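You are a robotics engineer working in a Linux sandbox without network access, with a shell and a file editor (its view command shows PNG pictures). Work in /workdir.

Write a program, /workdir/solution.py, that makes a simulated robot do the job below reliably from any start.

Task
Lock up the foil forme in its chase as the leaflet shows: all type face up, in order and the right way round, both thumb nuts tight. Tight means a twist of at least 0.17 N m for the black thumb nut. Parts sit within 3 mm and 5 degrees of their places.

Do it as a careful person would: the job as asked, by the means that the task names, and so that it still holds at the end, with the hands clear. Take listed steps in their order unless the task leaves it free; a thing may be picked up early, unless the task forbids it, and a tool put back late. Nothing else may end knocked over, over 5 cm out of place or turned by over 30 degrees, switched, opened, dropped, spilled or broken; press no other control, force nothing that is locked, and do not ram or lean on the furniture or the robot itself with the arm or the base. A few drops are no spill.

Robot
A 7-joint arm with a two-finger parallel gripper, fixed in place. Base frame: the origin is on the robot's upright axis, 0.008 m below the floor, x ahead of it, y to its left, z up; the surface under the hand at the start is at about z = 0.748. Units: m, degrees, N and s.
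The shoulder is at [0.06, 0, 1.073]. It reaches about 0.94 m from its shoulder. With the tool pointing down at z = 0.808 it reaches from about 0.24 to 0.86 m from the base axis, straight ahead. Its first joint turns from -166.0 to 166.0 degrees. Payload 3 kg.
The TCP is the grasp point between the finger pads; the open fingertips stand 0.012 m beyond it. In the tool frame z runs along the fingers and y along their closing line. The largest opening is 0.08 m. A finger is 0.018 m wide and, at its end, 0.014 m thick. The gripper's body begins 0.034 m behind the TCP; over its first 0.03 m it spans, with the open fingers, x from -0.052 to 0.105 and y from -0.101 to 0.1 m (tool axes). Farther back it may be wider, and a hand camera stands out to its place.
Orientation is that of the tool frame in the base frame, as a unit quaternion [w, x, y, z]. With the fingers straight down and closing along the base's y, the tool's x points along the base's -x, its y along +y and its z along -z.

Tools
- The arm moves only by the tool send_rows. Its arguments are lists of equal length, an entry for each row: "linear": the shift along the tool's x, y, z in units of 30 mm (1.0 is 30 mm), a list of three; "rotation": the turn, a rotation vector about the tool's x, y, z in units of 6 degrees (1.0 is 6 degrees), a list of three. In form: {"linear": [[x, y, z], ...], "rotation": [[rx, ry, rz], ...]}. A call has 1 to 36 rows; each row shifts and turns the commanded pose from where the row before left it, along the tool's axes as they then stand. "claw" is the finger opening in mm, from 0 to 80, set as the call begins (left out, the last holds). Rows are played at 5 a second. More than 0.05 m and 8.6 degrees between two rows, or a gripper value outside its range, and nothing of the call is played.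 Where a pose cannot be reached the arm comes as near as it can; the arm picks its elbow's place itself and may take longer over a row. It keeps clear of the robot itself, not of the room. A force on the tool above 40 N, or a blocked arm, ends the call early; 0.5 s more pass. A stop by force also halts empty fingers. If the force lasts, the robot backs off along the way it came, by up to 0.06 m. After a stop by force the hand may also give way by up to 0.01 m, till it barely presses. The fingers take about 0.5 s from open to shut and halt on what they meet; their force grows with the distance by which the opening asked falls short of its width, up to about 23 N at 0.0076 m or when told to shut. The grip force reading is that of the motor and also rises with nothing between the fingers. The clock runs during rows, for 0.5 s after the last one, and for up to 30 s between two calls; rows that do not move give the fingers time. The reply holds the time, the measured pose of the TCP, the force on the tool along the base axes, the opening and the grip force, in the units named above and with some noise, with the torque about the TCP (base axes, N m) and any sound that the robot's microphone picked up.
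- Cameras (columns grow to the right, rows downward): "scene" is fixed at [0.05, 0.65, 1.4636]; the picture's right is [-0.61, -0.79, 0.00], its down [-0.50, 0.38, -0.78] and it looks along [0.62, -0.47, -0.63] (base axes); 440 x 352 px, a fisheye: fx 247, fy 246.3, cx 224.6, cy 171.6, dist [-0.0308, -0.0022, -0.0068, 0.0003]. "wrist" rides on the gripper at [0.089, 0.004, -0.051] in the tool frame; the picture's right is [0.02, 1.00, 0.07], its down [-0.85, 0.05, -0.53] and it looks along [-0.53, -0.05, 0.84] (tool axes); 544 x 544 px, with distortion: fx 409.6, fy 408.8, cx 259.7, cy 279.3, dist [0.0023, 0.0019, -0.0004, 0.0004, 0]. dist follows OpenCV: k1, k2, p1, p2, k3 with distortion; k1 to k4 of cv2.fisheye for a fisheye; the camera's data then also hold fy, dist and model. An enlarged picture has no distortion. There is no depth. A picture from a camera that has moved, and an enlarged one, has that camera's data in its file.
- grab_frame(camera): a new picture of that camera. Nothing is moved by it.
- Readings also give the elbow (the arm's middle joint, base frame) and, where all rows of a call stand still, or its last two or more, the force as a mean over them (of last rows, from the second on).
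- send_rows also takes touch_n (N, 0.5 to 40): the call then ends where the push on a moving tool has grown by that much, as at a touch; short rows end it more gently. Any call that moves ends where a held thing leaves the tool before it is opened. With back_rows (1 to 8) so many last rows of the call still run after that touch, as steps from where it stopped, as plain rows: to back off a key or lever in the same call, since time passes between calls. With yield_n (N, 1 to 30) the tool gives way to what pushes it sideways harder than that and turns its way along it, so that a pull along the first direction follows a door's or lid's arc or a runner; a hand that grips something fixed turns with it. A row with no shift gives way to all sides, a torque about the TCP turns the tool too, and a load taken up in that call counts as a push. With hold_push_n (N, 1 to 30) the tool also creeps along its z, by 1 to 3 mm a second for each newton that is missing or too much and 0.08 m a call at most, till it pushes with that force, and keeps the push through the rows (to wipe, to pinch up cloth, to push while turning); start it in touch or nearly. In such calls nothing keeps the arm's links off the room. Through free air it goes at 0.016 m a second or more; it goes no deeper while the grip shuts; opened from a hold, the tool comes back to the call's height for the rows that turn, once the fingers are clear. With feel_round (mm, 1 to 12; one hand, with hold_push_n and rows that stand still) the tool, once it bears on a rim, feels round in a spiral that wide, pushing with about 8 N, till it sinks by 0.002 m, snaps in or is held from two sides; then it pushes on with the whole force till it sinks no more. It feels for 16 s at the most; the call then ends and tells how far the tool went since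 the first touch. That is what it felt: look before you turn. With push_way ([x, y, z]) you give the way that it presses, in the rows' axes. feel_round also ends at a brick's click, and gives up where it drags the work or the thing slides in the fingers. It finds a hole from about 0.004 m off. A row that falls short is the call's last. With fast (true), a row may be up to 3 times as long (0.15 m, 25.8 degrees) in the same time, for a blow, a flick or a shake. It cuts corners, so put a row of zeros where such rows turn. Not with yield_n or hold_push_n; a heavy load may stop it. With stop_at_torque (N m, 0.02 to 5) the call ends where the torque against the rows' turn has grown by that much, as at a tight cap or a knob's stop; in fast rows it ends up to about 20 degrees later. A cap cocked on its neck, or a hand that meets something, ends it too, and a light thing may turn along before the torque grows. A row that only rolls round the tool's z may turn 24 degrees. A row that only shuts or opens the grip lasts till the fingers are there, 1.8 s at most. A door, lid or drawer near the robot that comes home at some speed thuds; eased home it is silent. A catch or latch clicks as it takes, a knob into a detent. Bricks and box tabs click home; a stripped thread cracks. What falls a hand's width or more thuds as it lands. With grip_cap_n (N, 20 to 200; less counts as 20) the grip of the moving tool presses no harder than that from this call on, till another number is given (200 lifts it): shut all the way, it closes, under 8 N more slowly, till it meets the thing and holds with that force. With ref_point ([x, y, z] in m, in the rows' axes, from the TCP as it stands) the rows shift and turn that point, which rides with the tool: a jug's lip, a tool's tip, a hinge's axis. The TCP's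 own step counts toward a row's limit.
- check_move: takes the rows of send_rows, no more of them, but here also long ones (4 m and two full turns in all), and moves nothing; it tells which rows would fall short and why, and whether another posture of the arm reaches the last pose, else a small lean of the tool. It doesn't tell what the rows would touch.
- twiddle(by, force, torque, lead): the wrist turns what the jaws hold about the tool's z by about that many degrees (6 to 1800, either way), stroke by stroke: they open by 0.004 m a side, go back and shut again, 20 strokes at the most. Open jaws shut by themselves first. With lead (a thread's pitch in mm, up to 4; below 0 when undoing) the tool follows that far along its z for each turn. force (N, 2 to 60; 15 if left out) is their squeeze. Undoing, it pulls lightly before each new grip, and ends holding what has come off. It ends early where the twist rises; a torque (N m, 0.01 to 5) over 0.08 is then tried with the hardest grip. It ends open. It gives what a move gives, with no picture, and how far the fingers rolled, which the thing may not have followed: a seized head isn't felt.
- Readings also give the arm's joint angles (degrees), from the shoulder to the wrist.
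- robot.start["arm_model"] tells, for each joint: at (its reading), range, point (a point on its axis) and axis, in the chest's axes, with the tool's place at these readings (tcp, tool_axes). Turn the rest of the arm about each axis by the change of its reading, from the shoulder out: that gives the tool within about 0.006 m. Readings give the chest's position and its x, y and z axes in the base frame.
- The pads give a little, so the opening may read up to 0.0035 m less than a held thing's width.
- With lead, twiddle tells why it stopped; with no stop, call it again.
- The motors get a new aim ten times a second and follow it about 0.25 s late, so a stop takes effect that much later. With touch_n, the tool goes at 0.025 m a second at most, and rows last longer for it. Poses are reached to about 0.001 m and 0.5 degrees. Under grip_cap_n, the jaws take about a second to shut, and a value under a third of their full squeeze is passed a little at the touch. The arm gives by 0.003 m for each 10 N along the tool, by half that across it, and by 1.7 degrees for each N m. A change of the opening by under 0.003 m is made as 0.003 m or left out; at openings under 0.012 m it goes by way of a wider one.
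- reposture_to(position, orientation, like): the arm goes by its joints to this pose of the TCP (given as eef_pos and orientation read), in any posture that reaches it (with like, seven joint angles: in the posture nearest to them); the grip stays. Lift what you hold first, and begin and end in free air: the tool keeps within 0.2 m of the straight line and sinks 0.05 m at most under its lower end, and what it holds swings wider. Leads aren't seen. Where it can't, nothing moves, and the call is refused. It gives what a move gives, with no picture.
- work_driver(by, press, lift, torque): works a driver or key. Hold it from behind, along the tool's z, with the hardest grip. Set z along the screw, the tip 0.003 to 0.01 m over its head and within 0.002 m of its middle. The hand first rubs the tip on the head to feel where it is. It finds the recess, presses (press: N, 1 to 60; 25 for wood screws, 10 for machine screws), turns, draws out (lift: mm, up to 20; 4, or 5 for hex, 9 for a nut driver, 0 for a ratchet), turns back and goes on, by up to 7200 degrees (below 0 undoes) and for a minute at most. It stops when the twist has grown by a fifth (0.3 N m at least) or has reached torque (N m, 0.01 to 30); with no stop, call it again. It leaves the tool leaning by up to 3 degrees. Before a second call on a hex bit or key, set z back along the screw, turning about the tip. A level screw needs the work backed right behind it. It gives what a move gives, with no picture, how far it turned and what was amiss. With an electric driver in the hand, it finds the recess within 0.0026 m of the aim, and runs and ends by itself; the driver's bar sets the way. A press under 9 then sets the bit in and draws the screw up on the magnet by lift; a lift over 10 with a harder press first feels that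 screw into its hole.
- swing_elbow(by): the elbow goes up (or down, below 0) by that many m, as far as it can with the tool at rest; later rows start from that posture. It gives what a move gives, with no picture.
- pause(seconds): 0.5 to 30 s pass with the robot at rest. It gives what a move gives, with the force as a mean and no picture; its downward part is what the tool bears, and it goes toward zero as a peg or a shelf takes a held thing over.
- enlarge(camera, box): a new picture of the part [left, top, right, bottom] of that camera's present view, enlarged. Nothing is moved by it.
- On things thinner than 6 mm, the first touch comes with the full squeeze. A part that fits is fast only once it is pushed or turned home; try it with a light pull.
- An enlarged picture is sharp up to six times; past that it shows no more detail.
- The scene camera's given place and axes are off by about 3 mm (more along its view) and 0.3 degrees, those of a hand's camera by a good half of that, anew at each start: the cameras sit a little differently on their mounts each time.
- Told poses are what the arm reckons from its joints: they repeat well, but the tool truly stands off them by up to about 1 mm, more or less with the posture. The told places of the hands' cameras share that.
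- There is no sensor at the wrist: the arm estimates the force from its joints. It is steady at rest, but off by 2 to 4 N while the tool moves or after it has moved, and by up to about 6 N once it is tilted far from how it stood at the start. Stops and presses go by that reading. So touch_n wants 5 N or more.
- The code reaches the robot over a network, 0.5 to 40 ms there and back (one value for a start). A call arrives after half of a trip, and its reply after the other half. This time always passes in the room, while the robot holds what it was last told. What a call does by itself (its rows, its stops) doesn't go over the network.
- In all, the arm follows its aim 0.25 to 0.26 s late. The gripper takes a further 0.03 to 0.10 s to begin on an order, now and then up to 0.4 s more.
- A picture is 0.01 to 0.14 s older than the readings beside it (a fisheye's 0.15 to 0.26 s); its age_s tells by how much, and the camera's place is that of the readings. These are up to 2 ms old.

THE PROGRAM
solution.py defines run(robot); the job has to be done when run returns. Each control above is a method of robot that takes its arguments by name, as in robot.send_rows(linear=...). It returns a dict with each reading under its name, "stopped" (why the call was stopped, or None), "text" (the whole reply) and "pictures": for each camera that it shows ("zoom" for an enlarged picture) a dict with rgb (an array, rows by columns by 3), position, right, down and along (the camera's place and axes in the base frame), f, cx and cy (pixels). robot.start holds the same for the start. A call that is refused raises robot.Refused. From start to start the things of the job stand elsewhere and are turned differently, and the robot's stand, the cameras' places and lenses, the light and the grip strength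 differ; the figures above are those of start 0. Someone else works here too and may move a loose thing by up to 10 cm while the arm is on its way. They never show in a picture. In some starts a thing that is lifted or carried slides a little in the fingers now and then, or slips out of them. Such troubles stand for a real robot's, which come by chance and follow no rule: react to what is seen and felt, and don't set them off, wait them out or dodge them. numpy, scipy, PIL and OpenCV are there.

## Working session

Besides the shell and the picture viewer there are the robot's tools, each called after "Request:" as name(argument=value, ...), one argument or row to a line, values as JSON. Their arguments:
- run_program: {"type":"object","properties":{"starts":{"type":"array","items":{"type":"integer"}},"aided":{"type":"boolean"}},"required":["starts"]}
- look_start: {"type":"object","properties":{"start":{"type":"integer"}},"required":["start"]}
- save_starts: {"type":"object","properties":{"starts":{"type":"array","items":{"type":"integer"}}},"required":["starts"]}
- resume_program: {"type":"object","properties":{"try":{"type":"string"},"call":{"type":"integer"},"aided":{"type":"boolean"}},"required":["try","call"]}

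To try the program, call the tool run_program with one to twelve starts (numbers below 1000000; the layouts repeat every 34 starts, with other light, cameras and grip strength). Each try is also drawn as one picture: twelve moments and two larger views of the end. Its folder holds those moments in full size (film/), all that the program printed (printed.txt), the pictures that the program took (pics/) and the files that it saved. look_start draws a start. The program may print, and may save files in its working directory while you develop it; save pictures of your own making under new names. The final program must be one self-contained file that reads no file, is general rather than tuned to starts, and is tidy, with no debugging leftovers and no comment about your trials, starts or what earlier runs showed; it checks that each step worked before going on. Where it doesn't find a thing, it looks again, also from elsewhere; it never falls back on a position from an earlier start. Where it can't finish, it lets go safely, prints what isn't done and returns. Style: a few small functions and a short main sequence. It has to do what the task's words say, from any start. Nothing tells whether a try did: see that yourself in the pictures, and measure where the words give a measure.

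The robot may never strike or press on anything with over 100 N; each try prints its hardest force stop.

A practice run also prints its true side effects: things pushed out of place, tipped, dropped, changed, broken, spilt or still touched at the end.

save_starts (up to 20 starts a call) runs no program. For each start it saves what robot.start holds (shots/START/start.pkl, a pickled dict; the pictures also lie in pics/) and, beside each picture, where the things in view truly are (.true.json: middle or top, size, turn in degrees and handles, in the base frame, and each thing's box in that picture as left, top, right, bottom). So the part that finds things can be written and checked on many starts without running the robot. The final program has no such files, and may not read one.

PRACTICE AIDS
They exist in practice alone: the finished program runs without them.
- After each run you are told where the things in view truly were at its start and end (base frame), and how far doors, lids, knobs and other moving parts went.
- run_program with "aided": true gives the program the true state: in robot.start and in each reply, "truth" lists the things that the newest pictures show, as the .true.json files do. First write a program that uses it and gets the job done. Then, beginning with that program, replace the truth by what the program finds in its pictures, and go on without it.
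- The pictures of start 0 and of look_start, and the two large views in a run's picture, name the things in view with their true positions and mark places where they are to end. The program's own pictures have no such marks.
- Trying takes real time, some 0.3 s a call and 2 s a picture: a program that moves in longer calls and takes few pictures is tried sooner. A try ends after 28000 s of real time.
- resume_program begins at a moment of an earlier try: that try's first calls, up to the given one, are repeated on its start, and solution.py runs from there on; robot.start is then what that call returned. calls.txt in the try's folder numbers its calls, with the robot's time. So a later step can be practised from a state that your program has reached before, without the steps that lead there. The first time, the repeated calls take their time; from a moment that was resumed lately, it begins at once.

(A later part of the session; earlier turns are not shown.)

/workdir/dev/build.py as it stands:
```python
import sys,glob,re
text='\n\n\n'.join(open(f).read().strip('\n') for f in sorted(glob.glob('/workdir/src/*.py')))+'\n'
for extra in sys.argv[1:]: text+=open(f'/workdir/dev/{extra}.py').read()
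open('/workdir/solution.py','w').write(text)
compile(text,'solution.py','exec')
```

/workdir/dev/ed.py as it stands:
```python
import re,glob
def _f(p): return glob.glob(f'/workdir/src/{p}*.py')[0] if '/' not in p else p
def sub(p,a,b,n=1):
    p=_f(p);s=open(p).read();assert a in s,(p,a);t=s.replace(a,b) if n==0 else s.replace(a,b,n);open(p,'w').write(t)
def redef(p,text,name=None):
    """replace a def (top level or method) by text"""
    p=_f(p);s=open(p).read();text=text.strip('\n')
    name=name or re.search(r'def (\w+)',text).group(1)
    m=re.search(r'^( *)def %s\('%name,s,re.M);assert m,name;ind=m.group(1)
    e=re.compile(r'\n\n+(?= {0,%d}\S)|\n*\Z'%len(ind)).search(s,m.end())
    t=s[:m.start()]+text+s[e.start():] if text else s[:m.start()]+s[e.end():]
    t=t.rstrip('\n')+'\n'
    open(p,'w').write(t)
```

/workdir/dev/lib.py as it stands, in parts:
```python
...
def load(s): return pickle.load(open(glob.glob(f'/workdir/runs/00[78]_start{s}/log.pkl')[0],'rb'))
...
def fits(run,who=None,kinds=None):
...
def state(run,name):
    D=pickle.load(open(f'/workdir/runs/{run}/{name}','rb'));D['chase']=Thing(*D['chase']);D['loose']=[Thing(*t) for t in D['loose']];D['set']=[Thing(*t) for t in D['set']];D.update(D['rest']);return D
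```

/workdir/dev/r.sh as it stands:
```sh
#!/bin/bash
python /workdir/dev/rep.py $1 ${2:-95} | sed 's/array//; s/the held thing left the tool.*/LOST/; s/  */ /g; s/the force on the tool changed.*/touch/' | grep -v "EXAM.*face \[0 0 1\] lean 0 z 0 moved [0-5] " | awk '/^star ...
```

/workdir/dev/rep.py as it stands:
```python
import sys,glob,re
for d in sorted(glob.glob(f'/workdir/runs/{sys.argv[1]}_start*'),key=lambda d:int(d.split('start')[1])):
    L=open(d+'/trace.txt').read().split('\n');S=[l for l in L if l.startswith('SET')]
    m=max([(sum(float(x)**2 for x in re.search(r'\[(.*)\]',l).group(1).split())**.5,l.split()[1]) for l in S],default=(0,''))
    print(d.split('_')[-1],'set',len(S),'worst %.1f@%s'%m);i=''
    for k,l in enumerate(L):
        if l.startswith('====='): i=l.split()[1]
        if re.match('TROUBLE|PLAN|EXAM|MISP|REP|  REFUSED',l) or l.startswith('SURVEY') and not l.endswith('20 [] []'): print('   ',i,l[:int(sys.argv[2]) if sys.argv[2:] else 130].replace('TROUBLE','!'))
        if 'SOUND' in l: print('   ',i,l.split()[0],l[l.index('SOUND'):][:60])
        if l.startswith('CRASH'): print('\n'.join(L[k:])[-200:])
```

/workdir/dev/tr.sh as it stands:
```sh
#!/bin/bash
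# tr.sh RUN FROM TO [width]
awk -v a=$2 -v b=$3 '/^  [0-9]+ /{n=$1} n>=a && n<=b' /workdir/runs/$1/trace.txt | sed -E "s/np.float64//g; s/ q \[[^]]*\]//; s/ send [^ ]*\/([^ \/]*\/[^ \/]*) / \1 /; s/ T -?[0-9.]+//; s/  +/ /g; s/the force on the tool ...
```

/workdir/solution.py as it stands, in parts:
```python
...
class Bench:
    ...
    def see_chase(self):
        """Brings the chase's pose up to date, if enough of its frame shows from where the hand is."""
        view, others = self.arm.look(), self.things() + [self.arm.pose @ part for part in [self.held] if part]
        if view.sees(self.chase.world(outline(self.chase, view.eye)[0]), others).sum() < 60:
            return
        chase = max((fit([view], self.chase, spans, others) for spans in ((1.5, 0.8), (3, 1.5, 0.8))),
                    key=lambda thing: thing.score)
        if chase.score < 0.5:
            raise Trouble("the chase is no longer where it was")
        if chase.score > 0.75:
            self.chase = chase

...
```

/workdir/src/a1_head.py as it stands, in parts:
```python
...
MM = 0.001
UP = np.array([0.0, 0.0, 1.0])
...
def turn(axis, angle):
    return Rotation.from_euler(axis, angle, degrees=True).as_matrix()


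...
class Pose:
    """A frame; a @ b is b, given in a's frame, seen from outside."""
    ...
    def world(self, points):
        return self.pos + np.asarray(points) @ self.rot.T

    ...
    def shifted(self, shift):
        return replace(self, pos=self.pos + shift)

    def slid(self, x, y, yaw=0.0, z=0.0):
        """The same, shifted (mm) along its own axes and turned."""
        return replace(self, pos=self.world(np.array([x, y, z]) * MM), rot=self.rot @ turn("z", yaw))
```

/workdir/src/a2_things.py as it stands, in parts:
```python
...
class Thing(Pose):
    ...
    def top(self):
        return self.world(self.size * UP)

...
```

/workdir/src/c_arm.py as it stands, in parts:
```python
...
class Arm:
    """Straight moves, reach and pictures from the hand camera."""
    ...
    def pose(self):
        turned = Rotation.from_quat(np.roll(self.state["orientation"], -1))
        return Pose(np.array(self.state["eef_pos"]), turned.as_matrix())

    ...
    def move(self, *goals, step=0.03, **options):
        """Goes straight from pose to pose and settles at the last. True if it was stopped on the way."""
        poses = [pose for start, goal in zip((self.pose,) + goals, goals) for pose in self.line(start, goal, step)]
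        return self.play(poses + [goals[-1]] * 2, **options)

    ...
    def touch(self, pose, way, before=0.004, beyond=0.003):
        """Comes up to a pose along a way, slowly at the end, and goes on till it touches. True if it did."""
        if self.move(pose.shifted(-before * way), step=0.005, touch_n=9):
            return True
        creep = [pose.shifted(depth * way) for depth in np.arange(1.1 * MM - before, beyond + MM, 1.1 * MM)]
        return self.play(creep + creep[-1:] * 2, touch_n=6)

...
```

Request:
run_program(
  starts=[114,115,116,117,118,119,120,121,122,123,124,125],
)

```text
start 114: the program ran to its end; ended at 1712 s after 938 calls; force stops 0; side effects: none; picture: runs/038_start114/film.png
truly, at the start (base frame, m): steel chase middle [0.413, 0.49, 0.758], turned -37.0 degrees; red head furniture middle [-0.02, 0.74, 0.751], turned -90.0 degrees; beech reglet middle [0.247, 0.833, 0.751], turned -179.0 degrees; green furniture middle [0.508, 0.606, 0.751], turned -36.0 degrees; green furniture middle [0.71, 0.228, 0.751], turned -123.0 degrees; brass rule middle [0.338, 0.659, 0.756], turned 57.0 degrees; brass rule middle [0.573, 0.64, 0.756], turned 154.0 degrees; peace character type middle [0.584, 0.284, 0.756], turned -10.0 degrees; level character type middle [0.528, 0.222, 0.756], turned -28.0 degrees; enter character type middle [0.08, 0.728, 0.756], turned -148.0 degrees; exit character type middle [0.647, 0.35, 0.756], turned -117.0 degrees; flower ornament middle [0.082, 0.59, 0.756], turned -81.0 degrees; figure seven type middle [0.149, 0.671, 0.756], turned -76.0 degrees; figure two type middle [0.24, 0.621, 0.756], turned -77.0 degrees; figure nought type middle [0.226, 0.538, 0.756], turned -113.0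 degrees; figure two type middle [0.549, 0.421, 0.756], turned -125.0 degrees
truly, at the end (base frame, m): steel chase middle [0.413, 0.489, 0.758], turned -37.0 degrees; red head furniture middle [0.438, 0.569, 0.759], turned 143.0 degrees; beech reglet middle [0.4, 0.519, 0.759], turned 143.0 degrees; green furniture middle [0.468, 0.468, 0.759], turned -127.0 degrees; green furniture middle [0.364, 0.471, 0.759], turned 143.0 degrees; brass rule middle [0.429, 0.557, 0.764], turned -37.0 degrees; brass rule middle [0.375, 0.485, 0.764], turned 143.0 degrees; peace character type middle [0.372, 0.571, 0.764], turned -37.0 degrees; level character type middle [0.401, 0.549, 0.764], turned -37.0 degrees; enter character type middle [0.429, 0.527, 0.764], turned -37.0 degrees; exit character type middle [0.458, 0.506, 0.764], turned -37.0 degrees; flower ornament middle [0.434, 0.467, 0.764], turned 143.0 degrees; figure seven type middle [0.361, 0.522, 0.764], turned -37.0 degrees; figure two type middle [0.379, 0.509, 0.764], turned -37.0 degrees; figure nought type middle [0.397, 0.496, 0.764], turned 143.0 degrees; figure two type middle [0.414, 0.482, 0.764], turned -37.0 degrees

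start 115: the program ran to its end; ended at 1829 s after 1001 calls; force stops 0; side effects: none; picture: runs/038_start115/film.png
truly, at the start (base frame, m): steel chase middle [0.552, 0.473, 0.745], turned 128.0 degrees; red head furniture middle [0.77, 0.254, 0.738], turned -84.0 degrees; beech reglet middle [0.291, 0.83, 0.738], turned 124.0 degrees; green furniture middle [0.171, 0.787, 0.738], turned 42.0 degrees; green furniture middle [0.773, -0.022, 0.738], turned -3.0 degrees; brass rule middle [0.427, 0.773, 0.743], turned -73.0 degrees; brass rule middle [0.66, 0.274, 0.743], turned 143.0 degrees; peace character type middle [0.38, 0.278, 0.743], turned -123.0 degrees; level character type middle [0.212, 0.57, 0.743], turned -123.0 degrees; enter character type middle [0.351, 0.586, 0.743], turned 28.0 degrees; exit character type middle [0.735, 0.164, 0.743], turned -174.0 degrees; flower ornament middle [0.474, 0.096, 0.743], turned 86.0 degrees; figure seven type middle [0.251, 0.619, 0.743], turned -71.0 degrees; figure two type middle [0.3, 0.71, 0.743], turned -80.0 degrees; figure nought type middle [0.565, 0.143, 0.743], turned -89.0 degrees; figure two type middle [0.315, 0.517, 0.743], turned -126.0 degrees
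truly, at the end (base frame, m): steel chase middle [0.552, 0.473, 0.745], turned 128.0 degrees; red head furniture middle [0.507, 0.402, 0.746], turned -52.0 degrees; beech reglet middle [0.557, 0.441, 0.746], turned -52.0 degrees; green furniture middle [0.604, 0.478, 0.746], turned -52.0 degrees; green furniture middle [0.505, 0.507, 0.746], turned 38.0 degrees; brass rule middle [0.59, 0.467, 0.751], turned -52.0 degrees; brass rule middle [0.519, 0.411, 0.751], turned 128.0 degrees; peace character type middle [0.571, 0.384, 0.751], turned 128.0 degrees; level character type middle [0.549, 0.412, 0.751], turned 128.0 degrees; enter character type middle [0.527, 0.44, 0.751], turned 128.0 degrees; exit character type middle [0.505, 0.469, 0.751], turned 128.0 degrees; flower ornament middle [0.609, 0.408, 0.751], turned 128.0 degrees; figure seven type middle [0.594, 0.428, 0.751], turned 128.0 degrees; figure two type middle [0.58, 0.445, 0.751], turned 128.0 degrees; figure nought type middle [0.567, 0.463, 0.751], turned -52.0 degrees; figure two type middle [0.553, 0.48, 0.751], turned 128.0 degrees

start 116: the program ran to its end; ended at 1818 s after 1013 calls; force stops 0; side effects: none; picture: runs/038_start116/film.png
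truly, at the start (base frame, m): steel chase middle [0.394, 0.475, 0.749], turned -50.0 degrees; red head furniture middle [0.67, 0.465, 0.742], turned -11.0 degrees; beech reglet middle [0.827, 0.223, 0.742], turned 90.0 degrees; green furniture middle [0.319, 0.723, 0.742], turned 14.0 degrees; green furniture middle [0.33, 0.645, 0.742], turned -148.0 degrees; brass rule middle [0.075, 0.839, 0.748], turned 145.0 degrees; brass rule middle [0.529, 0.575, 0.748], turned 142.0 degrees; peace character type middle [0.2, 0.444, 0.748], turned 53.0 degrees; level character type middle [0.14, 0.532, 0.748], turned 110.0 degrees; enter character type middle [0.488, 0.307, 0.748], turned 37.0 degrees; exit character type middle [0.567, 0.201, 0.748], turned 138.0 degrees; flower ornament middle [0.52, 0.378, 0.748], turned -27.0 degrees; figure seven type middle [0.226, 0.634, 0.748], turned 148.0 degrees; figure two type middle [0.563, 0.087, 0.748], turned 149.0 degrees; figure nought type middle [0.089, 0.641, 0.748], turned -67.0 degrees; figure two type middle [0.672, 0.366, 0.748], turned -26.0 degrees
truly, at the end (base frame, m): steel chase middle [0.394, 0.475, 0.749], turned -50.0 degrees; red head furniture middle [0.436, 0.547, 0.75], turned 130.0 degrees; beech reglet middle [0.388, 0.506, 0.75], turned 130.0 degrees; green furniture middle [0.342, 0.467, 0.75], turned -50.0 degrees; green furniture middle [0.442, 0.442, 0.75], turned -140.0 degrees; brass rule middle [0.356, 0.479, 0.756], turned -50.0 degrees; brass rule middle [0.425, 0.537, 0.756], turned -50.0 degrees; peace character type middle [0.371, 0.563, 0.756], turned -50.0 degrees; level character type middle [0.395, 0.536, 0.756], turned -50.0 degrees; enter character type middle [0.418,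 0.508, 0.756], turned -50.0 degrees; exit character type middle [0.441, 0.481, 0.756], turned -50.0 degrees; flower ornament middle [0.334, 0.537, 0.756], turned 130.0 degrees; figure seven type middle [0.351, 0.518, 0.756], turned -50.0 degrees; figure two type middle [0.365, 0.501, 0.756], turned -50.0 degrees; figure nought type middle [0.379, 0.484, 0.756], turned 130.0 degrees; figure two type middle [0.393, 0.468, 0.756], turned -50.0 degrees

start 117: the program ran to its end; ended at 2331 s after 1384 calls; force stops 1, the hardest at 40 N; side effects: none; picture: runs/038_start117/film.png
truly, at the start (base frame, m): steel chase middle [0.397, 0.394, 0.757], turned -54.0 degrees; red head furniture middle [0.65, 0.134, 0.75], turned -52.0 degrees; beech reglet middle [0.693, 0.265, 0.75], turned -87.0 degrees; green furniture middle [0.124, 0.782, 0.75], turned -110.0 degrees; green furniture middle [0.526, 0.511, 0.75], turned -39.0 degrees; brass rule middle [0.28, 0.719, 0.755], turned 5.0 degrees; brass rule middle [0.572, 0.314, 0.755], turned -143.0 degrees; peace character type middle [0.475, 0.178, 0.755], turned -8.0 degrees; level character type middle [0.56, -0.029, 0.755], turned -169.0 degrees; enter character type middle [0.192, 0.41, 0.755], turned -157.0 degrees; exit character type middle [0.594, 0.047, 0.755], turned 132.0 degrees; flower ornament middle [0.546, 0.116, 0.755], turned -102.0 degrees; figure seven type middle [0.176, 0.52, 0.755], turned 55.0 degrees; figure two type middle [0.286, 0.508, 0.755], turned 66.0 degrees; figure nought type middle [0.39, 0.583, 0.755], turned 145.0 degrees; figure two type middle [0.316, 0.584, 0.755], turned -136.0 degrees
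truly, at the end (base frame, m): steel chase middle [0.397, 0.394, 0.757], turned -54.0 degrees; red head furniture middle [0.445, 0.463, 0.758], turned 126.0 degrees; beech reglet middle [0.394, 0.426, 0.758], turned 126.0 degrees; green furniture middle [0.345, 0.391, 0.758], turned 126.0 degrees; green furniture middle [0.443, 0.358, 0.758], turned -144.0 degrees; brass rule middle [0.36, 0.401, 0.763], turned -54.0 degrees; brass rule middle [0.433, 0.454, 0.763], turned 126.0 degrees; peace character type middle [0.381, 0.484, 0.763], turned -54.0 degrees; level character type middle [0.403, 0.455, 0.763], turned -54.0 degrees; enter character type middle [0.424, 0.426, 0.763], turned -54.0 degrees; exit character type middle [0.445, 0.397, 0.763], turned -54.0 degrees; flower ornament middle [0.411, 0.367, 0.763], turned 126.0 degrees; figure seven type middle [0.357, 0.44, 0.763], turned -54.0 degrees; figure two type middle [0.396, 0.387, 0.763], turned -54.0 degrees; figure nought type middle [0.383, 0.405, 0.763], turned -54.0 degrees; figure two type middle [0.37, 0.423, 0.763], turned -54.0 degrees

start 118: the program ran to its end; ended at 1829 s after 978 calls; force stops 0; side effects: none; picture: runs/038_start118/film.png
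truly, at the start (base frame, m): steel chase middle [0.471, 0.475, 0.762], turned -48.0 degrees; red head furniture middle [0.163, 0.815, 0.755], turned 86.0 degrees; beech reglet middle [0.536, 0.691, 0.755], turned -89.0 degrees; green furniture middle [0.712, 0.333, 0.755], turned -25.0 degrees; green furniture middle [0.756, 0.08, 0.755], turned -69.0 degrees; brass rule middle [0.329, 0.719, 0.761], turned -14.0 degrees; brass rule middle [0.673, 0.582, 0.761], turned 115.0 degrees; peace character type middle [0.662, 0.148, 0.761], turned -38.0 degrees; level character type middle [0.282, 0.521, 0.761], turned 104.0 degrees; enter character type middle [0.689, 0.246, 0.761], turned 102.0 degrees; exit character type middle [0.206, 0.623, 0.761], turned -119.0 degrees; flower ornament middle [0.317, 0.636, 0.761], turned -98.0 degrees; figure seven type middle [0.354, 0.593, 0.761], turned -29.0 degrees; figure two type middle [0.54, 0.332, 0.761], turned 131.0 degrees; figure nought type middle [0.262, 0.591, 0.761], turned 53.0 degrees; figure two type middle [0.559, 0.274, 0.761], turned -108.0 degrees
truly, at the end (base frame, m): steel chase middle [0.471, 0.476, 0.762], turned -48.0 degrees; red head furniture middle [0.511, 0.549, 0.763], turned -48.0 degrees; beech reglet middle [0.464, 0.507, 0.763], turned -48.0 degrees; green furniture middle [0.52, 0.444, 0.763], turned -138.0 degrees; green furniture middle [0.42, 0.467, 0.763], turned 132.0 degrees; brass rule middle [0.5, 0.539, 0.769], turned 132.0 degrees; brass rule middle [0.433, 0.479, 0.769], turned -48.0 degrees; peace character type middle [0.446, 0.563, 0.769], turned -48.0 degrees; level character type middle [0.47, 0.536, 0.769], turned -48.0 degrees; enter character type middle [0.494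, 0.509, 0.769], turned -48.0 degrees; exit character type middle [0.518, 0.483, 0.769], turned -48.0 degrees; flower ornament middle [0.41, 0.536, 0.769], turned -48.0 degrees; figure seven type middle [0.426, 0.517, 0.769], turned -48.0 degrees; figure two type middle [0.441, 0.501, 0.769], turned -48.0 degrees; figure nought type middle [0.456, 0.485, 0.769], turned -48.0 degrees; figure two type middle [0.471, 0.468, 0.769], turned -48.0 degrees

start 119: the program ran to its end; ended at 1693 s after 930 calls; force stops 0; side effects: none; picture: runs/038_start119/film.png
truly, at the start (base frame, m): steel chase middle [0.496, 0.284, 0.748], turned -71.0 degrees; beech reglet middle [0.75, -0.155, 0.741], turned -106.0 degrees; green furniture middle [0.197, 0.674, 0.741], turned -105.0 degrees; green furniture middle [0.812, -0.001, 0.741], turned 6.0 degrees; brass rule middle [0.384, 0.732, 0.747], turned 150.0 degrees; brass rule middle [0.666, -0.087, 0.747], turned -137.0 degrees; enter character type middle [0.629, 0.159, 0.747], turned -118.0 degrees; exit character type middle [0.604, 0.077, 0.747], turned 118.0 degrees; flower ornament middle [0.73, 0.16, 0.747], turned -65.0 degrees; figure two type middle [0.677, 0.109, 0.747], turned 68.0 degrees; figure two type middle [0.718, 0.31, 0.747], turned 151.0 degrees; wedge quoin middle [0.542, 0.103, 0.741], turned -117.0 degrees; wedge quoin middle [0.637, -0.017, 0.741], turned -16.0 degrees; black thumb nut middle [0.4, 0.159, 0.74], turned -65.0 degrees
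truly, at the end (base frame, m): steel chase middle [0.496, 0.285, 0.748], turned -71.0 degrees; red head furniture middle [0.562, 0.336, 0.749], turned 109.0 degrees; beech reglet middle [0.502, 0.316, 0.749], turned 109.0 degrees; green furniture middle [0.529, 0.236, 0.749], turned -161.0 degrees; green furniture middle [0.445, 0.296, 0.749], turned -71.0 degrees; brass rule middle [0.462, 0.302, 0.755], turned -71.0 degrees; brass rule middle [0.547, 0.331, 0.755], turned 109.0 degrees; peace character type middle [0.507, 0.375, 0.755], turned -71.0 degrees; level character type middle [0.519, 0.341, 0.755], turned -71.0 degrees; enter character type middle [0.531, 0.307, 0.755], turned -71.0 degrees; exit character type middle [0.542, 0.273, 0.755], turned -71.0 degrees; flower ornament middle [0.501, 0.254, 0.755], turned 109.0 degrees; figure seven type middle [0.471, 0.34, 0.755], turned -71.0 degrees; figure two type middle [0.479, 0.32, 0.755], turned -71.0 degrees; figure nought type middle [0.486, 0.299, 0.755], turned 109.0 degrees; figure two type middle [0.493, 0.278, 0.755], turned -71.0 degrees

start 120: the program ran to its end; ended at 2027 s after 1170 calls; force stops 0; side effects: none; picture: runs/038_start120/film.png
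truly, at the start (base frame, m): steel chase middle [0.51, 0.406, 0.75], turned -64.0 degrees; red head furniture middle [0.203, 0.623, 0.743], turned 91.0 degrees; beech reglet middle [0.489, 0.699, 0.743], turned 103.0 degrees; green furniture middle [0.743, 0.062, 0.743], turned -3.0 degrees; green furniture middle [0.688, -0.09, 0.743], turned -9.0 degrees; brass rule middle [0.423, 0.641, 0.749], turned -29.0 degrees; brass rule middle [0.708, 0.39, 0.749], turned 88.0 degrees; peace character type middle [0.286, 0.448, 0.749], turned -15.0 degrees; level character type middle [0.347, 0.543, 0.749], turned -51.0 degrees; enter character type middle [0.547, 0.13, 0.749], turned -87.0 degrees; exit character type middle [0.596, 0.262, 0.749], turned 106.0 degrees; flower ornament middle [0.484, 0.174, 0.749], turned -136.0 degrees; figure seven type middle [0.269, 0.564, 0.749], turned -133.0 degrees; figure two type middle [0.662, 0.296, 0.749], turned -113.0 degrees; figure nought type middle [0.701, 0.198, 0.749], turned 138.0 degrees; figure two type middle [0.273, 0.74, 0.749], turned -153.0 degrees
truly, at the end (base frame, m): steel chase middle [0.51, 0.406, 0.75], turned -64.0 degrees; red head furniture middle [0.568, 0.466, 0.751], turned -64.0 degrees; beech reglet middle [0.512, 0.437, 0.751], turned 116.0 degrees; green furniture middle [0.549, 0.362, 0.751], turned -154.0 degrees; green furniture middle [0.458, 0.411, 0.751], turned 116.0 degrees; brass rule middle [0.474, 0.419, 0.757], turned 116.0 degrees; brass rule middle [0.555, 0.459, 0.757], turned -64.0 degrees; peace character type middle [0.51, 0.497, 0.757], turned -64.0 degrees; level character type middle [0.526, 0.464, 0.757], turned -64.0 degrees; enter character type middle [0.541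, 0.432, 0.757], turned -64.0 degrees; exit character type middle [0.558, 0.4, 0.757], turned -64.0 degrees; flower ornament middle [0.519, 0.376, 0.757], turned 116.0 degrees; figure seven type middle [0.479, 0.458, 0.757], turned -64.0 degrees; figure two type middle [0.488, 0.438, 0.757], turned -64.0 degrees; figure nought type middle [0.498, 0.418, 0.757], turned -64.0 degrees; figure two type middle [0.508, 0.399, 0.757], turned -64.0 degrees

start 121: the program ran to its end; ended at 1874 s after 1071 calls; force stops 1, the hardest at 40 N; side effects: none; picture: runs/038_start121/film.png
truly, at the start (base frame, m): steel chase middle [0.608, 0.383, 0.745], turned 62.0 degrees; red head furniture middle [0.52, 0.617, 0.738], turned 88.0 degrees; beech reglet middle [0.22, 0.656, 0.738], turned -6.0 degrees; green furniture middle [0.884, 0.238, 0.738], turned 149.0 degrees; green furniture middle [0.474, 0.148, 0.738], turned 128.0 degrees; brass rule middle [0.34, 0.787, 0.744], turned -173.0 degrees; brass rule middle [0.755, 0.242, 0.744], turned -38.0 degrees; peace character type middle [0.381, 0.604, 0.744], turned -167.0 degrees; level character type middle [0.393, 0.467, 0.744], turned -162.0 degrees; enter character type middle [0.268, 0.467, 0.744], turned -9.0 degrees; exit character type middle [0.628, 0.168, 0.744], turned -155.0 degrees; flower ornament middle [0.433, 0.533, 0.744], turned -117.0 degrees; figure seven type middle [0.508, 0.239, 0.744], turned 152.0 degrees; figure two type middle [0.706, 0.074, 0.744], turned 138.0 degrees; figure nought type middle [0.29, 0.53, 0.744], turned -157.0 degrees; figure two type middle [0.598, 0.084, 0.744], turned 74.0 degrees
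truly, at the end (base frame, m): steel chase middle [0.608, 0.383, 0.745], turned 61.0 degrees; red head furniture middle [0.526, 0.397, 0.746], turned 61.0 degrees; beech reglet middle [0.581, 0.367, 0.746], turned -119.0 degrees; green furniture middle [0.621, 0.44, 0.746], turned -29.0 degrees; green furniture middle [0.634, 0.338, 0.746], turned 61.0 degrees; brass rule middle [0.618, 0.346, 0.752], turned -119.0 degrees; brass rule middle [0.539, 0.389, 0.752], turned -119.0 degrees; peace character type middle [0.534, 0.331, 0.752], turned 61.0 degrees; level character type middle [0.551, 0.362, 0.752], turned 61.0 degrees; enter character type middle [0.568, 0.394, 0.752], turned 61.0 degrees; exit character type middle [0.586, 0.425, 0.752], turned 61.0 degrees; flower ornament middle [0.572, 0.306, 0.752], turned -119.0 degrees; figure seven type middle [0.584, 0.328, 0.752], turned 61.0 degrees; figure two type middle [0.615, 0.386, 0.752], turned 61.0 degrees; figure nought type middle [0.605, 0.366, 0.752], turned -119.0 degrees; figure two type middle [0.594, 0.347, 0.752], turned 61.0 degrees

start 122: the program ran to its end; ended at 1854 s after 1010 calls; force stops 0; side effects: none; picture: runs/038_start122/film.png
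truly, at the start (base frame, m): steel chase middle [0.31, 0.551, 0.756], turned -37.0 degrees; red head furniture middle [0.329, 0.772, 0.749], turned -103.0 degrees; beech reglet middle [0.445, 0.656, 0.749], turned 133.0 degrees; green furniture middle [-0.104, 0.804, 0.749], turned 61.0 degrees; green furniture middle [0.592, 0.391, 0.749], turned -50.0 degrees; brass rule middle [0.018, 0.783, 0.755], turned 47.0 degrees; brass rule middle [0.643, 0.255, 0.755], turned 172.0 degrees; peace character type middle [0.074, 0.709, 0.755], turned -58.0 degrees; level character type middle [0.405, 0.259, 0.755], turned -129.0 degrees; enter character type middle [0.502, 0.558, 0.755], turned -10.0 degrees; exit character type middle [0.136, 0.732, 0.755], turned -83.0 degrees; flower ornament middle [0.455, 0.453, 0.755], turned 24.0 degrees; figure seven type middle [0.521, 0.308, 0.755], turned 103.0 degrees; figure two type middle [0.394, 0.422, 0.755], turned 147.0 degrees; figure nought type middle [0.058, 0.604, 0.755], turned 169.0 degrees; figure two type middle [0.247, 0.727, 0.755], turned -86.0 degrees
truly, at the end (base frame, m): steel chase middle [0.31, 0.551, 0.756], turned -37.0 degrees; red head furniture middle [0.335, 0.631, 0.757], turned -37.0 degrees; beech reglet middle [0.297, 0.58, 0.757], turned -37.0 degrees; green furniture middle [0.261, 0.532, 0.757], turned 143.0 degrees; green furniture middle [0.364, 0.53, 0.757], turned -127.0 degrees; brass rule middle [0.326, 0.619, 0.763], turned -37.0 degrees; brass rule middle [0.272, 0.547, 0.763], turned -37.0 degrees; peace character type middle [0.269, 0.632, 0.763], turned -37.0 degrees; level character type middle [0.297, 0.61, 0.763], turned -37.0 degrees; enter character type middle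 [0.326, 0.589, 0.763], turned -37.0 degrees; exit character type middle [0.355, 0.567, 0.763], turned -37.0 degrees; flower ornament middle [0.238, 0.598, 0.763], turned -37.0 degrees; figure seven type middle [0.258, 0.583, 0.763], turned -37.0 degrees; figure two type middle [0.276, 0.57, 0.763], turned -37.0 degrees; figure nought type middle [0.294, 0.557, 0.763], turned -37.0 degrees; figure two type middle [0.311, 0.544, 0.763], turned -37.0 degrees

start 123: the program ran to its end; ended at 1690 s after 947 calls; force stops 0; side effects: none; picture: runs/038_start123/film.png
truly, at the start (base frame, m): steel chase middle [0.454, 0.375, 0.753], turned 53.0 degrees; red head furniture middle [0.348, 0.611, 0.746], turned 11.0 degrees; beech reglet middle [0.703, -0.015, 0.746], turned -110.0 degrees; green furniture middle [0.061, 0.693, 0.746], turned 141.0 degrees; green furniture middle [0.727, 0.334, 0.746], turned -42.0 degrees; brass rule middle [0.189, 0.672, 0.751], turned 127.0 degrees; brass rule middle [0.741, 0.183, 0.751], turned -96.0 degrees; peace character type middle [0.155, 0.541, 0.751], turned 77.0 degrees; level character type middle [0.312, 0.469, 0.751], turned 160.0 degrees; enter character type middle [0.63, 0.252, 0.751], turned -45.0 degrees; flower ornament middle [0.395, 0.566, 0.751], turned -45.0 degrees; figure seven type middle [0.586, 0.075, 0.751], turned -41.0 degrees; figure two type middle [0.581, 0.305, 0.751], turned -130.0 degrees; figure nought type middle [0.605, 0.466, 0.751], turned -159.0 degrees; flower ornament middle [0.576, 0.206, 0.751], turned -165.0 degrees; wedge quoin middle [0.377, 0.22, 0.746], turned -155.0 degrees
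truly, at the end (base frame, m): steel chase middle [0.454, 0.374, 0.753], turned 52.0 degrees; red head furniture middle [0.374, 0.4, 0.754], turned 52.0 degrees; beech reglet middle [0.424, 0.362, 0.754], turned -128.0 degrees; green furniture middle [0.472, 0.325, 0.754], turned 52.0 degrees; green furniture middle [0.476, 0.428, 0.754], turned -38.0 degrees; brass rule middle [0.457, 0.336, 0.759], turned 52.0 degrees; brass rule middle [0.386, 0.391, 0.759], turned -128.0 degrees; peace character type middle [0.372, 0.334, 0.759], turned 52.0 degrees; level character type middle [0.394, 0.362, 0.759], turned 52.0 degrees; enter character type middle [0.416, 0.39, 0.759], turned 52.0 degrees; exit character type middle [0.438, 0.419, 0.759], turned 52.0 degrees; flower ornament middle [0.476, 0.395, 0.759], turned -128.0 degrees; figure seven type middle [0.421, 0.323, 0.759], turned 52.0 degrees; figure two type middle [0.461, 0.375, 0.759], turned 52.0 degrees; figure nought type middle [0.448, 0.357, 0.759], turned -128.0 degrees; figure two type middle [0.434, 0.34, 0.759], turned 52.0 degrees

start 124: the program ran to its end; ended at 1983 s after 1098 calls; force stops 0; side effects: none; picture: runs/038_start124/film.png
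truly, at the start (base frame, m): steel chase middle [0.471, 0.344, 0.743], turned -60.0 degrees; red head furniture middle [0.714, 0.198, 0.736], turned 110.0 degrees; beech reglet middle [0.463, 0.651, 0.736], turned -54.0 degrees; green furniture middle [0.753, -0.024, 0.736], turned 135.0 degrees; green furniture middle [0.404, 0.618, 0.736], turned 123.0 degrees; brass rule middle [0.328, 0.59, 0.742], turned 131.0 degrees; brass rule middle [0.638, -0.102, 0.742], turned -171.0 degrees; peace character type middle [0.283, 0.313, 0.742], turned -133.0 degrees; level character type middle [0.285, 0.528, 0.742], turned 63.0 degrees; enter character type middle [0.685, 0.137, 0.742], turned 1.0 degrees; exit character type middle [0.22, 0.604, 0.742], turned -22.0 degrees; flower ornament middle [0.571, 0.204, 0.742], turned -14.0 degrees; figure seven type middle [0.615, 0.134, 0.742], turned 6.0 degrees; figure two type middle [0.421, 0.492, 0.742], turned -18.0 degrees; figure nought type middle [0.518, 0.01, 0.742], turned 104.0 degrees; figure two type middle [0.202, 0.488, 0.742], turned 105.0 degrees
truly, at the end (base frame, m): steel chase middle [0.471, 0.344, 0.743], turned -60.0 degrees; red head furniture middle [0.526, 0.407, 0.744], turned -60.0 degrees; beech reglet middle [0.471, 0.376, 0.744], turned 120.0 degrees; green furniture middle [0.513, 0.303, 0.744], turned 30.0 degrees; green furniture middle [0.419, 0.346, 0.744], turned -60.0 degrees; brass rule middle [0.513, 0.4, 0.75], turned -60.0 degrees; brass rule middle [0.435, 0.355, 0.75], turned 120.0 degrees; peace character type middle [0.465, 0.435, 0.75], turned -60.0 degrees; level character type middle [0.483, 0.404, 0.75], turned -60.0 degrees; enter character type middle [0.501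, 0.372, 0.75], turned -60.0 degrees; exit character type middle [0.519, 0.341, 0.75], turned -60.0 degrees; flower ornament middle [0.424, 0.416, 0.75], turned 120.0 degrees; figure seven type middle [0.436, 0.394, 0.75], turned -60.0 degrees; figure two type middle [0.447, 0.375, 0.75], turned -60.0 degrees; figure nought type middle [0.458, 0.356, 0.75], turned -60.0 degrees; figure two type middle [0.469, 0.337, 0.75], turned -60.0 degrees

start 125: the program ran to its end; ended at 2138 s after 1226 calls; force stops 1, the hardest at 40 N; side effects: none; picture: runs/038_start125/film.png
truly, at the start (base frame, m): steel chase middle [0.436, 0.464, 0.757], turned 129.0 degrees; red head furniture middle [0.347, 0.793, 0.75], turned 163.0 degrees; beech reglet middle [0.698, 0.39, 0.75], turned -77.0 degrees; green furniture middle [0.057, 0.765, 0.75], turned -62.0 degrees; green furniture middle [0.741, 0.118, 0.75], turned 180.0 degrees; brass rule middle [0.473, 0.648, 0.756], turned 123.0 degrees; brass rule middle [0.732, 0.282, 0.756], turned 35.0 degrees; peace character type middle [0.616, 0.169, 0.756], turned -62.0 degrees; level character type middle [0.526, 0.316, 0.756], turned -90.0 degrees; enter character type middle [0.569, 0.374, 0.756], turned 38.0 degrees; exit character type middle [0.284, 0.658, 0.756], turned 51.0 degrees; flower ornament middle [0.113, 0.603, 0.756], turned 175.0 degrees; figure seven type middle [0.551, 0.148, 0.756], turned -159.0 degrees; figure two type middle [0.501, 0.253, 0.756], turned 39.0 degrees; figure nought type middle [0.262, 0.59, 0.756], turned 62.0 degrees; figure two type middle [0.143, 0.747, 0.756], turned 123.0 degrees
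truly, at the end (base frame, m): steel chase middle [0.436, 0.464, 0.757], turned 129.0 degrees; red head furniture middle [0.393, 0.392, 0.758], turned 129.0 degrees; beech reglet middle [0.441, 0.432, 0.758], turned -51.0 degrees; green furniture middle [0.488, 0.47, 0.758], turned 129.0 degrees; green furniture middle [0.389, 0.497, 0.758], turned 39.0 degrees; brass rule middle [0.404, 0.402, 0.764], turned 129.0 degrees; brass rule middle [0.474, 0.458, 0.764], turned 129.0 degrees; peace character type middle [0.457, 0.375, 0.764], turned 129.0 degrees; level character type middle [0.434, 0.403, 0.764], turned 129.0 degrees; enter character type middle [0.411, 0.431, 0.764], turned 129.0 degrees; exit character type middle [0.389, 0.459, 0.764], turned 129.0 degrees; flower ornament middle [0.421, 0.49, 0.764], turned 129.0 degrees; figure seven type middle [0.479, 0.42, 0.764], turned 129.0 degrees; figure two type middle [0.437, 0.471, 0.764], turned 129.0 degrees; figure nought type middle [0.451, 0.454, 0.764], turned 129.0 degrees; figure two type middle [0.465, 0.437, 0.764], turned 129.0 degrees
```

```bash
cd /workdir; for d in runs/038_*; do [ -s $d/printed.txt ] && echo $d $(cat $d/printed.txt | head -3); done; dev/r.sh 038 110 30 | grep -v "MISPLACED\|PLAN lifts\|REP follow\|LOST\|PLAN drag"; grep "its limit" runs/038_*/trace.txt | sed 's/  */ /g' | cut -c1-520
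```

```text
start114 set 20 worst 1.2@5
start115 set 20 worst 1.2@13
 3 ! 223 fetch/pick the fingers missed the level
start116 set 20 worst 1.1@4
 3 ! 211 fetch/pick the fingers missed the level
start117 set 20 worst 1.2@5
 3 ! 203 fetch/pick the fingers missed the level
start118 set 20 worst 1.2@4
 0 ! 127 fetch/pick the fingers missed the red
start119 set 20 worst 1.2@11
 2 ! 173 fetch/pick the fingers missed the peace
start120 set 20 worst 1.3@6
 8 ! 378 fetch/pick the fingers missed the seven
start121 set 20 worst 1.4@15
start122 set 20 worst 1.7@13
 1 ! 159 fetch/see_chase the chase is no longer where it was
start123 set 20 worst 1.3@13
start124 set 20 worst 1.2@4
start125 set 20 worst 1.4@13
runs/038_start117/trace.txt: 27 send get_to_know/__init__/feel_table/touch 19 {'touch_n': 6} [396.6 393.9 764.1] F [-0.3 -0.5 0.9] T -0.09 w 0.0 g 0 q [ 49 30 1 131 -1 19 1] STOP row 10: the force on the tool passed its limit at 40 N (the readings are from after the stop); the commanded pose is now the measured one
runs/038_start121/trace.txt: 33 send get_to_know/__init__/feel_table/touch 19 {'touch_n': 6} [609.5 383.1 752.4] F [1.1 0.1 1.8] T -0.07 w 0.0 g 0 q [37 48 -2 96 3 36 -2] STOP row 9: the force on the tool passed its limit at 40 N (the readings are from after the stop); the commanded pose is now the measured one
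runs/038_start125/trace.txt: 36 send get_to_know/__init__/feel_table/touch 19 {'touch_n': 6} [436.2 464.2 764.1] F [ 0.2 -0.1 -0.3] T 0.02 w 0.2 g 0 q [ 41 38 9 114 -12 28 8] STOP row 10: the force on the tool passed its limit at 40 N (the readings are from after the stop); the commanded pose is now the measured one
```

```bash
cd /workdir && dev/tr.sh 038_start117 24 29 150;  dev/tr.sh 038_start122 156 160 150; cat > dev/x5.py <<'E'

def run(robot):
    arm=Arm(robot);top=arm.pose;rng=np.random.default_rng(1)
    floor=top.shifted((0.7641-top.pos[2])*UP)
    for name,gap,tilt in (('shut',0,0),('open',0.02,0),('shut tilted',0,2),('open tilted',0.02,2)):
        out=[];z=[]
        for k in range(40):
            p=floor.slid(*rng.uniform(-8,8,2),rng.uniform(-10,10),rng.uniform(-1,1));p=Pose(p.pos,p.rot@turn('xy',(tilt,tilt)))
            arm.move(p.shifted(0.008*UP),step=0.005,claw=gap/MM)
            arm.touch(p,-UP,before=0.008,beyond=0.01);out.append('limit' in str(arm.state['stopped']));z.append(arm.pose.pos[2])
            arm.move(arm.pose.shifted(0.008*UP),step=0.003);out.append('limit' in str(arm.state['stopped']))
        print(name,np.nonzero(out)[0],'z %.2f +- %.2f'%(np.mean(z)/MM,np.std(z)/MM))
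E
python dev/build.py x5
```

```text
 24 grab_frame get_to_know/__init__/circle_chase/look 
 25 feel_table/claw 4 {'claw': 0.0} [399.9 394.9 873.8] F [ 0.5 -1.1 1.8] w 0.0 g 18 
 26 feel_table/touch 23 {'touch_n': 9} [397.6 395.2 773.6] F [ 0.1 -0.1 0.7] w 0.0 g 19 
 27 feel_table/touch 19 {'touch_n': 6} [396.6 393.9 764.1] F [-0.3 -0.5 0.9] w 0.0 g 0 STOP row 10: the force on the tool passed its limit at 40 N (th
 28 feel_table/rise 5 [396.8 394. 772.4] F [ 0.8 -1. -0.3] w 0.0 g 0 
 29 feel_table/rise 11 [ 396.9 392.7 1014.6] F [ 1.5 -1.9 -0.9] w 0.0 g 0 
 156 pick/claw 4 {'claw': 0.0} [643.7 254.4 763.4] F [ 1.6 -0.1 -0.2] w 12.0 g 25 
 157 pick/go 6 [643.7 254.5 792.6] F [ 0.5 1.4 -2.9] w 12.0 g 25 
 158 travel/go 32 [312. 598.8 806.6] F [ 0.6 0.9 -2.2] w 12.0 g 25 
 159 grab_frame fetch/see_chase/look 
TROUBLE 159 fetch/see_chase the chase is no longer where it was
```

Request:
resume_program(
  try="038_start117",
  call=26,
)

```text
start 117: the program ran to its end; ended at 1088 s after 642 calls; force stops 20, the hardest at 40 N; side effects: none; picture: runs/039_start117/film.png
truly, at the start (base frame, m): steel chase middle [0.397, 0.394, 0.757], turned -54.0 degrees; red head furniture middle [0.65, 0.134, 0.75], turned -52.0 degrees; beech reglet middle [0.693, 0.265, 0.75], turned -87.0 degrees; green furniture middle [0.124, 0.782, 0.75], turned -110.0 degrees; green furniture middle [0.526, 0.511, 0.75], turned -39.0 degrees; brass rule middle [0.28, 0.719, 0.755], turned 5.0 degrees; brass rule middle [0.572, 0.314, 0.755], turned -143.0 degrees; peace character type middle [0.475, 0.178, 0.755], turned -8.0 degrees; level character type middle [0.56, -0.029, 0.755], turned -169.0 degrees; enter character type middle [0.192, 0.41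, 0.755], turned -157.0 degrees; exit character type middle [0.594, 0.047, 0.755], turned 132.0 degrees; flower ornament middle [0.546, 0.116, 0.755], turned -102.0 degrees; figure seven type middle [0.176, 0.52, 0.755], turned 55.0 degrees; figure two type middle [0.286, 0.508, 0.755], turned 66.0 degrees; figure nought type middle [0.39, 0.583, 0.755], turned 145.0 degrees; figure two type middle [0.316, 0.584, 0.755], turned -136.0 degrees
truly, at the end (base frame, m): steel chase middle [0.397, 0.394, 0.757], turned -54.0 degrees; beech reglet middle [0.693, 0.265, 0.75], turned -87.0 degrees; green furniture middle [0.124, 0.782, 0.75], turned -110.0 degrees; green furniture middle [0.526, 0.511, 0.75], turned -39.0 degrees; brass rule middle [0.28, 0.719, 0.755], turned 5.0 degrees; brass rule middle [0.572, 0.314, 0.755], turned -143.0 degrees; enter character type middle [0.192, 0.41, 0.755], turned -157.0 degrees; figure seven type middle [0.176, 0.52, 0.755], turned 55.0 degrees; figure two type middle [0.286, 0.508, 0.755], turned 66.0 degrees; figure nought type middle [0.39, 0.583, 0.755], turned 145.0 degrees; figure two type middle [0.316, 0.584, 0.755], turned -136.0 degrees; wedge quoin middle [0.277, 0.318, 0.75], turned -52.0 degrees; wedge quoin middle [0.314, 0.241, 0.75], turned 143.0 degrees; black thumb nut middle [0.201, 0.343, 0.749], turned -11.0 degrees; leaflet middle [0.564, 0.709, 0.876], turned -49.0 degrees; layout chart middle [0.849, 0.41, 0.876], turned -58.0 degrees
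shut [ 2 16 36] z 764.29 +- 0.15
open [ 0 39 58 64] z 764.30 +- 0.14
shut tilted [ 8 30 54 58 64 72] z 765.00 +- 0.15
open tilted [ 6 12 28 36 40 42 52] z 765.32 +- 0.13
```

```bash
cd /workdir; cat > dev/x5.py <<'E'

def run(robot):
    arm=Arm(robot);top=arm.pose;rng=np.random.default_rng(1)
    chase=Pose(np.array([.397,.394,.7641]),turn('z',-54))
    for name,spot in (('frame',(0,-95,9)),('table',(60,-130,-8)),('floor edge',(80,-60,0))):
        out=[];z=[];floor=Pose(chase.world(np.array(spot)*MM),top.rot)
        arm.move(arm.pose.shifted(.05*UP),floor.shifted(.05*UP))
        for k in range(50):
            p=floor.slid(*rng.uniform(-2,2,2),rng.uniform(-10,10),rng.uniform(-1,1))
            arm.move(p.shifted(0.008*UP),step=0.005)
            arm.touch(p,-UP,before=0.008,beyond=0.01);out.append('limit' in str(arm.state['stopped']));z.append(arm.pose.pos[2])
            arm.move(arm.pose.shifted(0.008*UP),step=0.003);out.append('limit' in str(arm.state['stopped']))
        print(name,np.nonzero(out)[0],'z %.2f +- %.2f'%(np.mean(z)/MM,np.std(z)/MM))
E
python dev/build.py x5; python - <<'E'
import pickle
f=open('/workdir/runs/038_start122/fits.pkl','rb')
while True:
    try: d=pickle.load(f)
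    except EOFError: break
    if d['pic'].get('n')==159: print(d['who'],d['got'][3],d['got'][0]-d['guess'][0])
E
grep -h "^fit chase" runs/03[468]_*/trace.txt | awk '{print $3}' | paste - - | awk '{m=$1>$2?$1:$2; printf "%.1f\n", m}' | sort | uniq -c; grep -c "grab_frame\|enlarge" <(sed -n '1,/^  159 /p' runs/038_start122/trace.txt); ls runs/038_start122/pics | sed -n '100,125p' | tr '\n' ' '
```

```text
<genexpr> 0.4939759036144578 [0.00011712 0.00129536 0.        ]
<genexpr> 0.4939759036144578 [0.00011813 0.00129618 0.        ]
46
107_wrist.png 111_wrist.json 111_wrist.png 114_wrist.json 114_wrist.png 118_wrist.json 118_wrist.png 122_wrist.json 122_wrist.png 125_wrist.json 125_wrist.png 129_wrist.json 129_wrist.png 132_wrist.json 132_wrist.png 135_zoom.json 135_zoom.png 143_wrist.json 143_wrist.png 154_wrist.json 154_wrist.png 155_zoom.json 155_zoom.png 166_wrist.json 166_wrist.png 167_zoom.json 
```

Request:
resume_program(
  try="038_start117",
  call=26,
)

```text
start 117: the program ran to its end; ended at 1010 s after 605 calls; force stops 16, the hardest at 66 N; side effects: none; picture: runs/040_start117/film.png
truly, at the start (base frame, m): steel chase middle [0.397, 0.394, 0.757], turned -54.0 degrees; red head furniture middle [0.65, 0.134, 0.75], turned -52.0 degrees; beech reglet middle [0.693, 0.265, 0.75], turned -87.0 degrees; green furniture middle [0.124, 0.782, 0.75], turned -110.0 degrees; green furniture middle [0.526, 0.511, 0.75], turned -39.0 degrees; brass rule middle [0.28, 0.719, 0.755], turned 5.0 degrees; brass rule middle [0.572, 0.314, 0.755], turned -143.0 degrees; peace character type middle [0.475, 0.178, 0.755], turned -8.0 degrees; level character type middle [0.56, -0.029, 0.755], turned -169.0 degrees; enter character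 type middle [0.192, 0.41, 0.755], turned -157.0 degrees; exit character type middle [0.594, 0.047, 0.755], turned 132.0 degrees; flower ornament middle [0.546, 0.116, 0.755], turned -102.0 degrees; figure seven type middle [0.176, 0.52, 0.755], turned 55.0 degrees; figure two type middle [0.286, 0.508, 0.755], turned 66.0 degrees; figure nought type middle [0.39, 0.583, 0.755], turned 145.0 degrees; figure two type middle [0.316, 0.584, 0.755], turned -136.0 degrees
truly, at the end (base frame, m): steel chase middle [0.397, 0.394, 0.757], turned -54.0 degrees; red head furniture middle [0.65, 0.134, 0.75], turned -52.0 degrees; beech reglet middle [0.693, 0.265, 0.75], turned -87.0 degrees; green furniture middle [0.124, 0.782, 0.75], turned -110.0 degrees; green furniture middle [0.526, 0.511, 0.75], turned -39.0 degrees; brass rule middle [0.28, 0.719, 0.755], turned 5.0 degrees; brass rule middle [0.572, 0.314, 0.755], turned -143.0 degrees; enter character type middle [0.192, 0.41, 0.755], turned -157.0 degrees; figure seven type middle [0.176, 0.52, 0.755], turned 55.0 degrees; figure two type middle [0.286, 0.508, 0.755], turned 66.0 degrees; figure nought type middle [0.39, 0.583, 0.755], turned 145.0 degrees; figure two type middle [0.316, 0.584, 0.755], turned -136.0 degrees; wedge quoin middle [0.277, 0.318, 0.75], turned -52.0 degrees; wedge quoin middle [0.314, 0.241, 0.75], turned 143.0 degrees; black thumb nut middle [0.201, 0.343, 0.749], turned -11.0 degrees; black thumb nut middle [0.4, 0.173, 0.749], turned -75.0 degrees
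frame [ 1  6 12 28 34 60 78 80 90 98] z 774.29 +- 0.18
table [42 78] z 756.28 +- 0.13
floor edge [ 6 20 40 58] z 764.25 +- 0.12
```

```bash
cd /workdir; python - <<'E'
import pickle,glob,numpy as np
S=[]
for p in glob.glob('/workdir/runs/03[468]_*/fits.pkl'):
    f=open(p,'rb');D={}
    while True:
        try: d=pickle.load(f)
        except EOFError: break
        if d['who']=='<genexpr>' and d['got'][2]=='chase': D[d['pic']['n']]=max(D.get(d['pic']['n'],0),d['got'][3])
    S+=[(v,p.split('/')[-2],n) for n,v in D.items()]
S.sort();print(len(S),[(round(float(a),2),b[4:],c) for a,b,c in S[:14]]);print(np.histogram([s[0] for s in S],np.arange(.4,1.01,.1))[0])
E
```

```text
2159 [(0.49, 'start122', 159), (0.56, 'start122', 214), (0.59, 'start113', 419), (0.59, 'start118', 457), (0.61, 'start103', 293), (0.61, 'start33', 440), (0.61, 'start110', 849), (0.62, 'start25', 459), (0.62, 'start123', 290), (0.62, 'start113', 303), (0.62, 'start122', 528), (0.62, 'start104', 116), (0.64, 'start104', 394), (0.64, 'start122', 819)]
[   1    3   19   91  259 1446]
```

```bash
cd /workdir && python - <<'E'
import sys;sys.path.insert(0,'/workdir/dev')
from ed import *
sub('e_','if chase.score < 0.5:','if chase.score < 0.45:')
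E
python dev/build.py && python - <<'E'
import ast,re,collections
s=open('/workdir/solution.py').read();t=ast.parse(s)
used=collections.Counter([n.id for n in ast.walk(t) if isinstance(n,ast.Name) and isinstance(n.ctx,ast.Load)]+[n.attr for n in ast.walk(t) if isinstance(n,ast.Attribute)])
defs=[n.name for n in ast.walk(t) if isinstance(n,(ast.FunctionDef,ast.ClassDef))]+[a.asname or a.name for n in t.body if isinstance(n,(ast.Import,ast.ImportFrom)) for a in n.names]+[x.id for n in t.body if isinstance(n,ast.Assign) for x in ast.walk(n.targets[0]) if isinstance(x,ast.Name)]
print('unused',[d for d in defs if not used[d]])
for f in ast.walk(t):
    if isinstance(f,ast.FunctionDef):
        L={n.id for n in ast.walk(f) if isinstance(n,ast.Name) and isinstance(n.ctx,ast.Load)}
        u=[a.arg for a in f.args.args if a.arg not in L and a.arg!='self']+[n.id for n in ast.walk(f) if isinstance(n,ast.Name) and isinstance(n.ctx,ast.Store) and n.id not in L and n.id!='_']
        if u: print(f.name,u)
print('longest',sorted([(f.end_lineno-f.lineno+1,f.name) for f in ast.walk(t) if isinstance(f,ast.FunctionDef)])[-4:],len(s.split('\n')))
E
grep -n "open(\|pickle\|truth\|print(\|start [0-9]\|trial" solution.py; grep -n '"chase"' solution.py | cut -c1-140; grep -n "#" solution.py | grep -v -- "-----" | cut -c1-150; cp -r src bak/s41
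```

```text
unused ['__matmul__', '__init__', '__init__', '__init__', '__init__']
seek_chase ['attempt']
longest [(26, 'stamps'), (28, 'detect'), (30, 'plan_drag'), (48, 'outline')] 1984
1980:        print(f"The forme is not locked up: {trouble}")
92:SIZES = {"chase": (228, 204, 17), "red": (144, 18, 12), "green": (144, 24, 12), "reglet": (144, 12, 12),
212:        if self.kind == "chase":
225:        if self.kind == "chase":
320:            if thing.kind == "chase":
429:    elif kind == "chase":
514:                    (height / 2, 4 * MM if kind == "chase" else 2.5 * MM))
522:        elif kind == "chase":
532:            if thing.score > 0.4 and (thing.kind == "chase" or looks_right(view, thing, white)):
951:            image = telltale("chase", colours / np.median(colours))
952:            for _, point, angle in matches("chase", grid, image, seen, 4 * MM, 0.6):
953:                chase = Thing(point - FLOOR * UP, turn("z", angle), "chase")
91:# Length, width and height in mm. Faces of type and rules stand RELIEF above that.
103:# The turn after which a thing looks the same again.
106:# The bars' hue, how far it may be off, and their least saturation.
109:# Outlines of the raised faces as they lie in the forme: x,y in 0.1 mm, the raised side to the left.
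739:# Boxes in the tool frame (low and high corner, mm). A finger's y counts from its pad; the rest has a margin.
831:        # The arm lands best from a short last row, but skips rows of about a millimetre.
922:# About the table's height; only the first search for the chase goes by it.
925:# The camera's distance from the robot, its height over the table and its pitch from straight down.
1038:# The least height over the table at which the hand and its load travel.
1267:# A brass rule swings in the fingers when it is held farther from its middle than this (mm).
1678:# The leaflet's steps 2 to 9, in the chase's frame (mm; the head of the forme lies toward +y).
1692:TIGHT = 0.2  # N m
1703:        # Beside the forme there is no room for a finger, so the grip lies beyond the forme's end.
```

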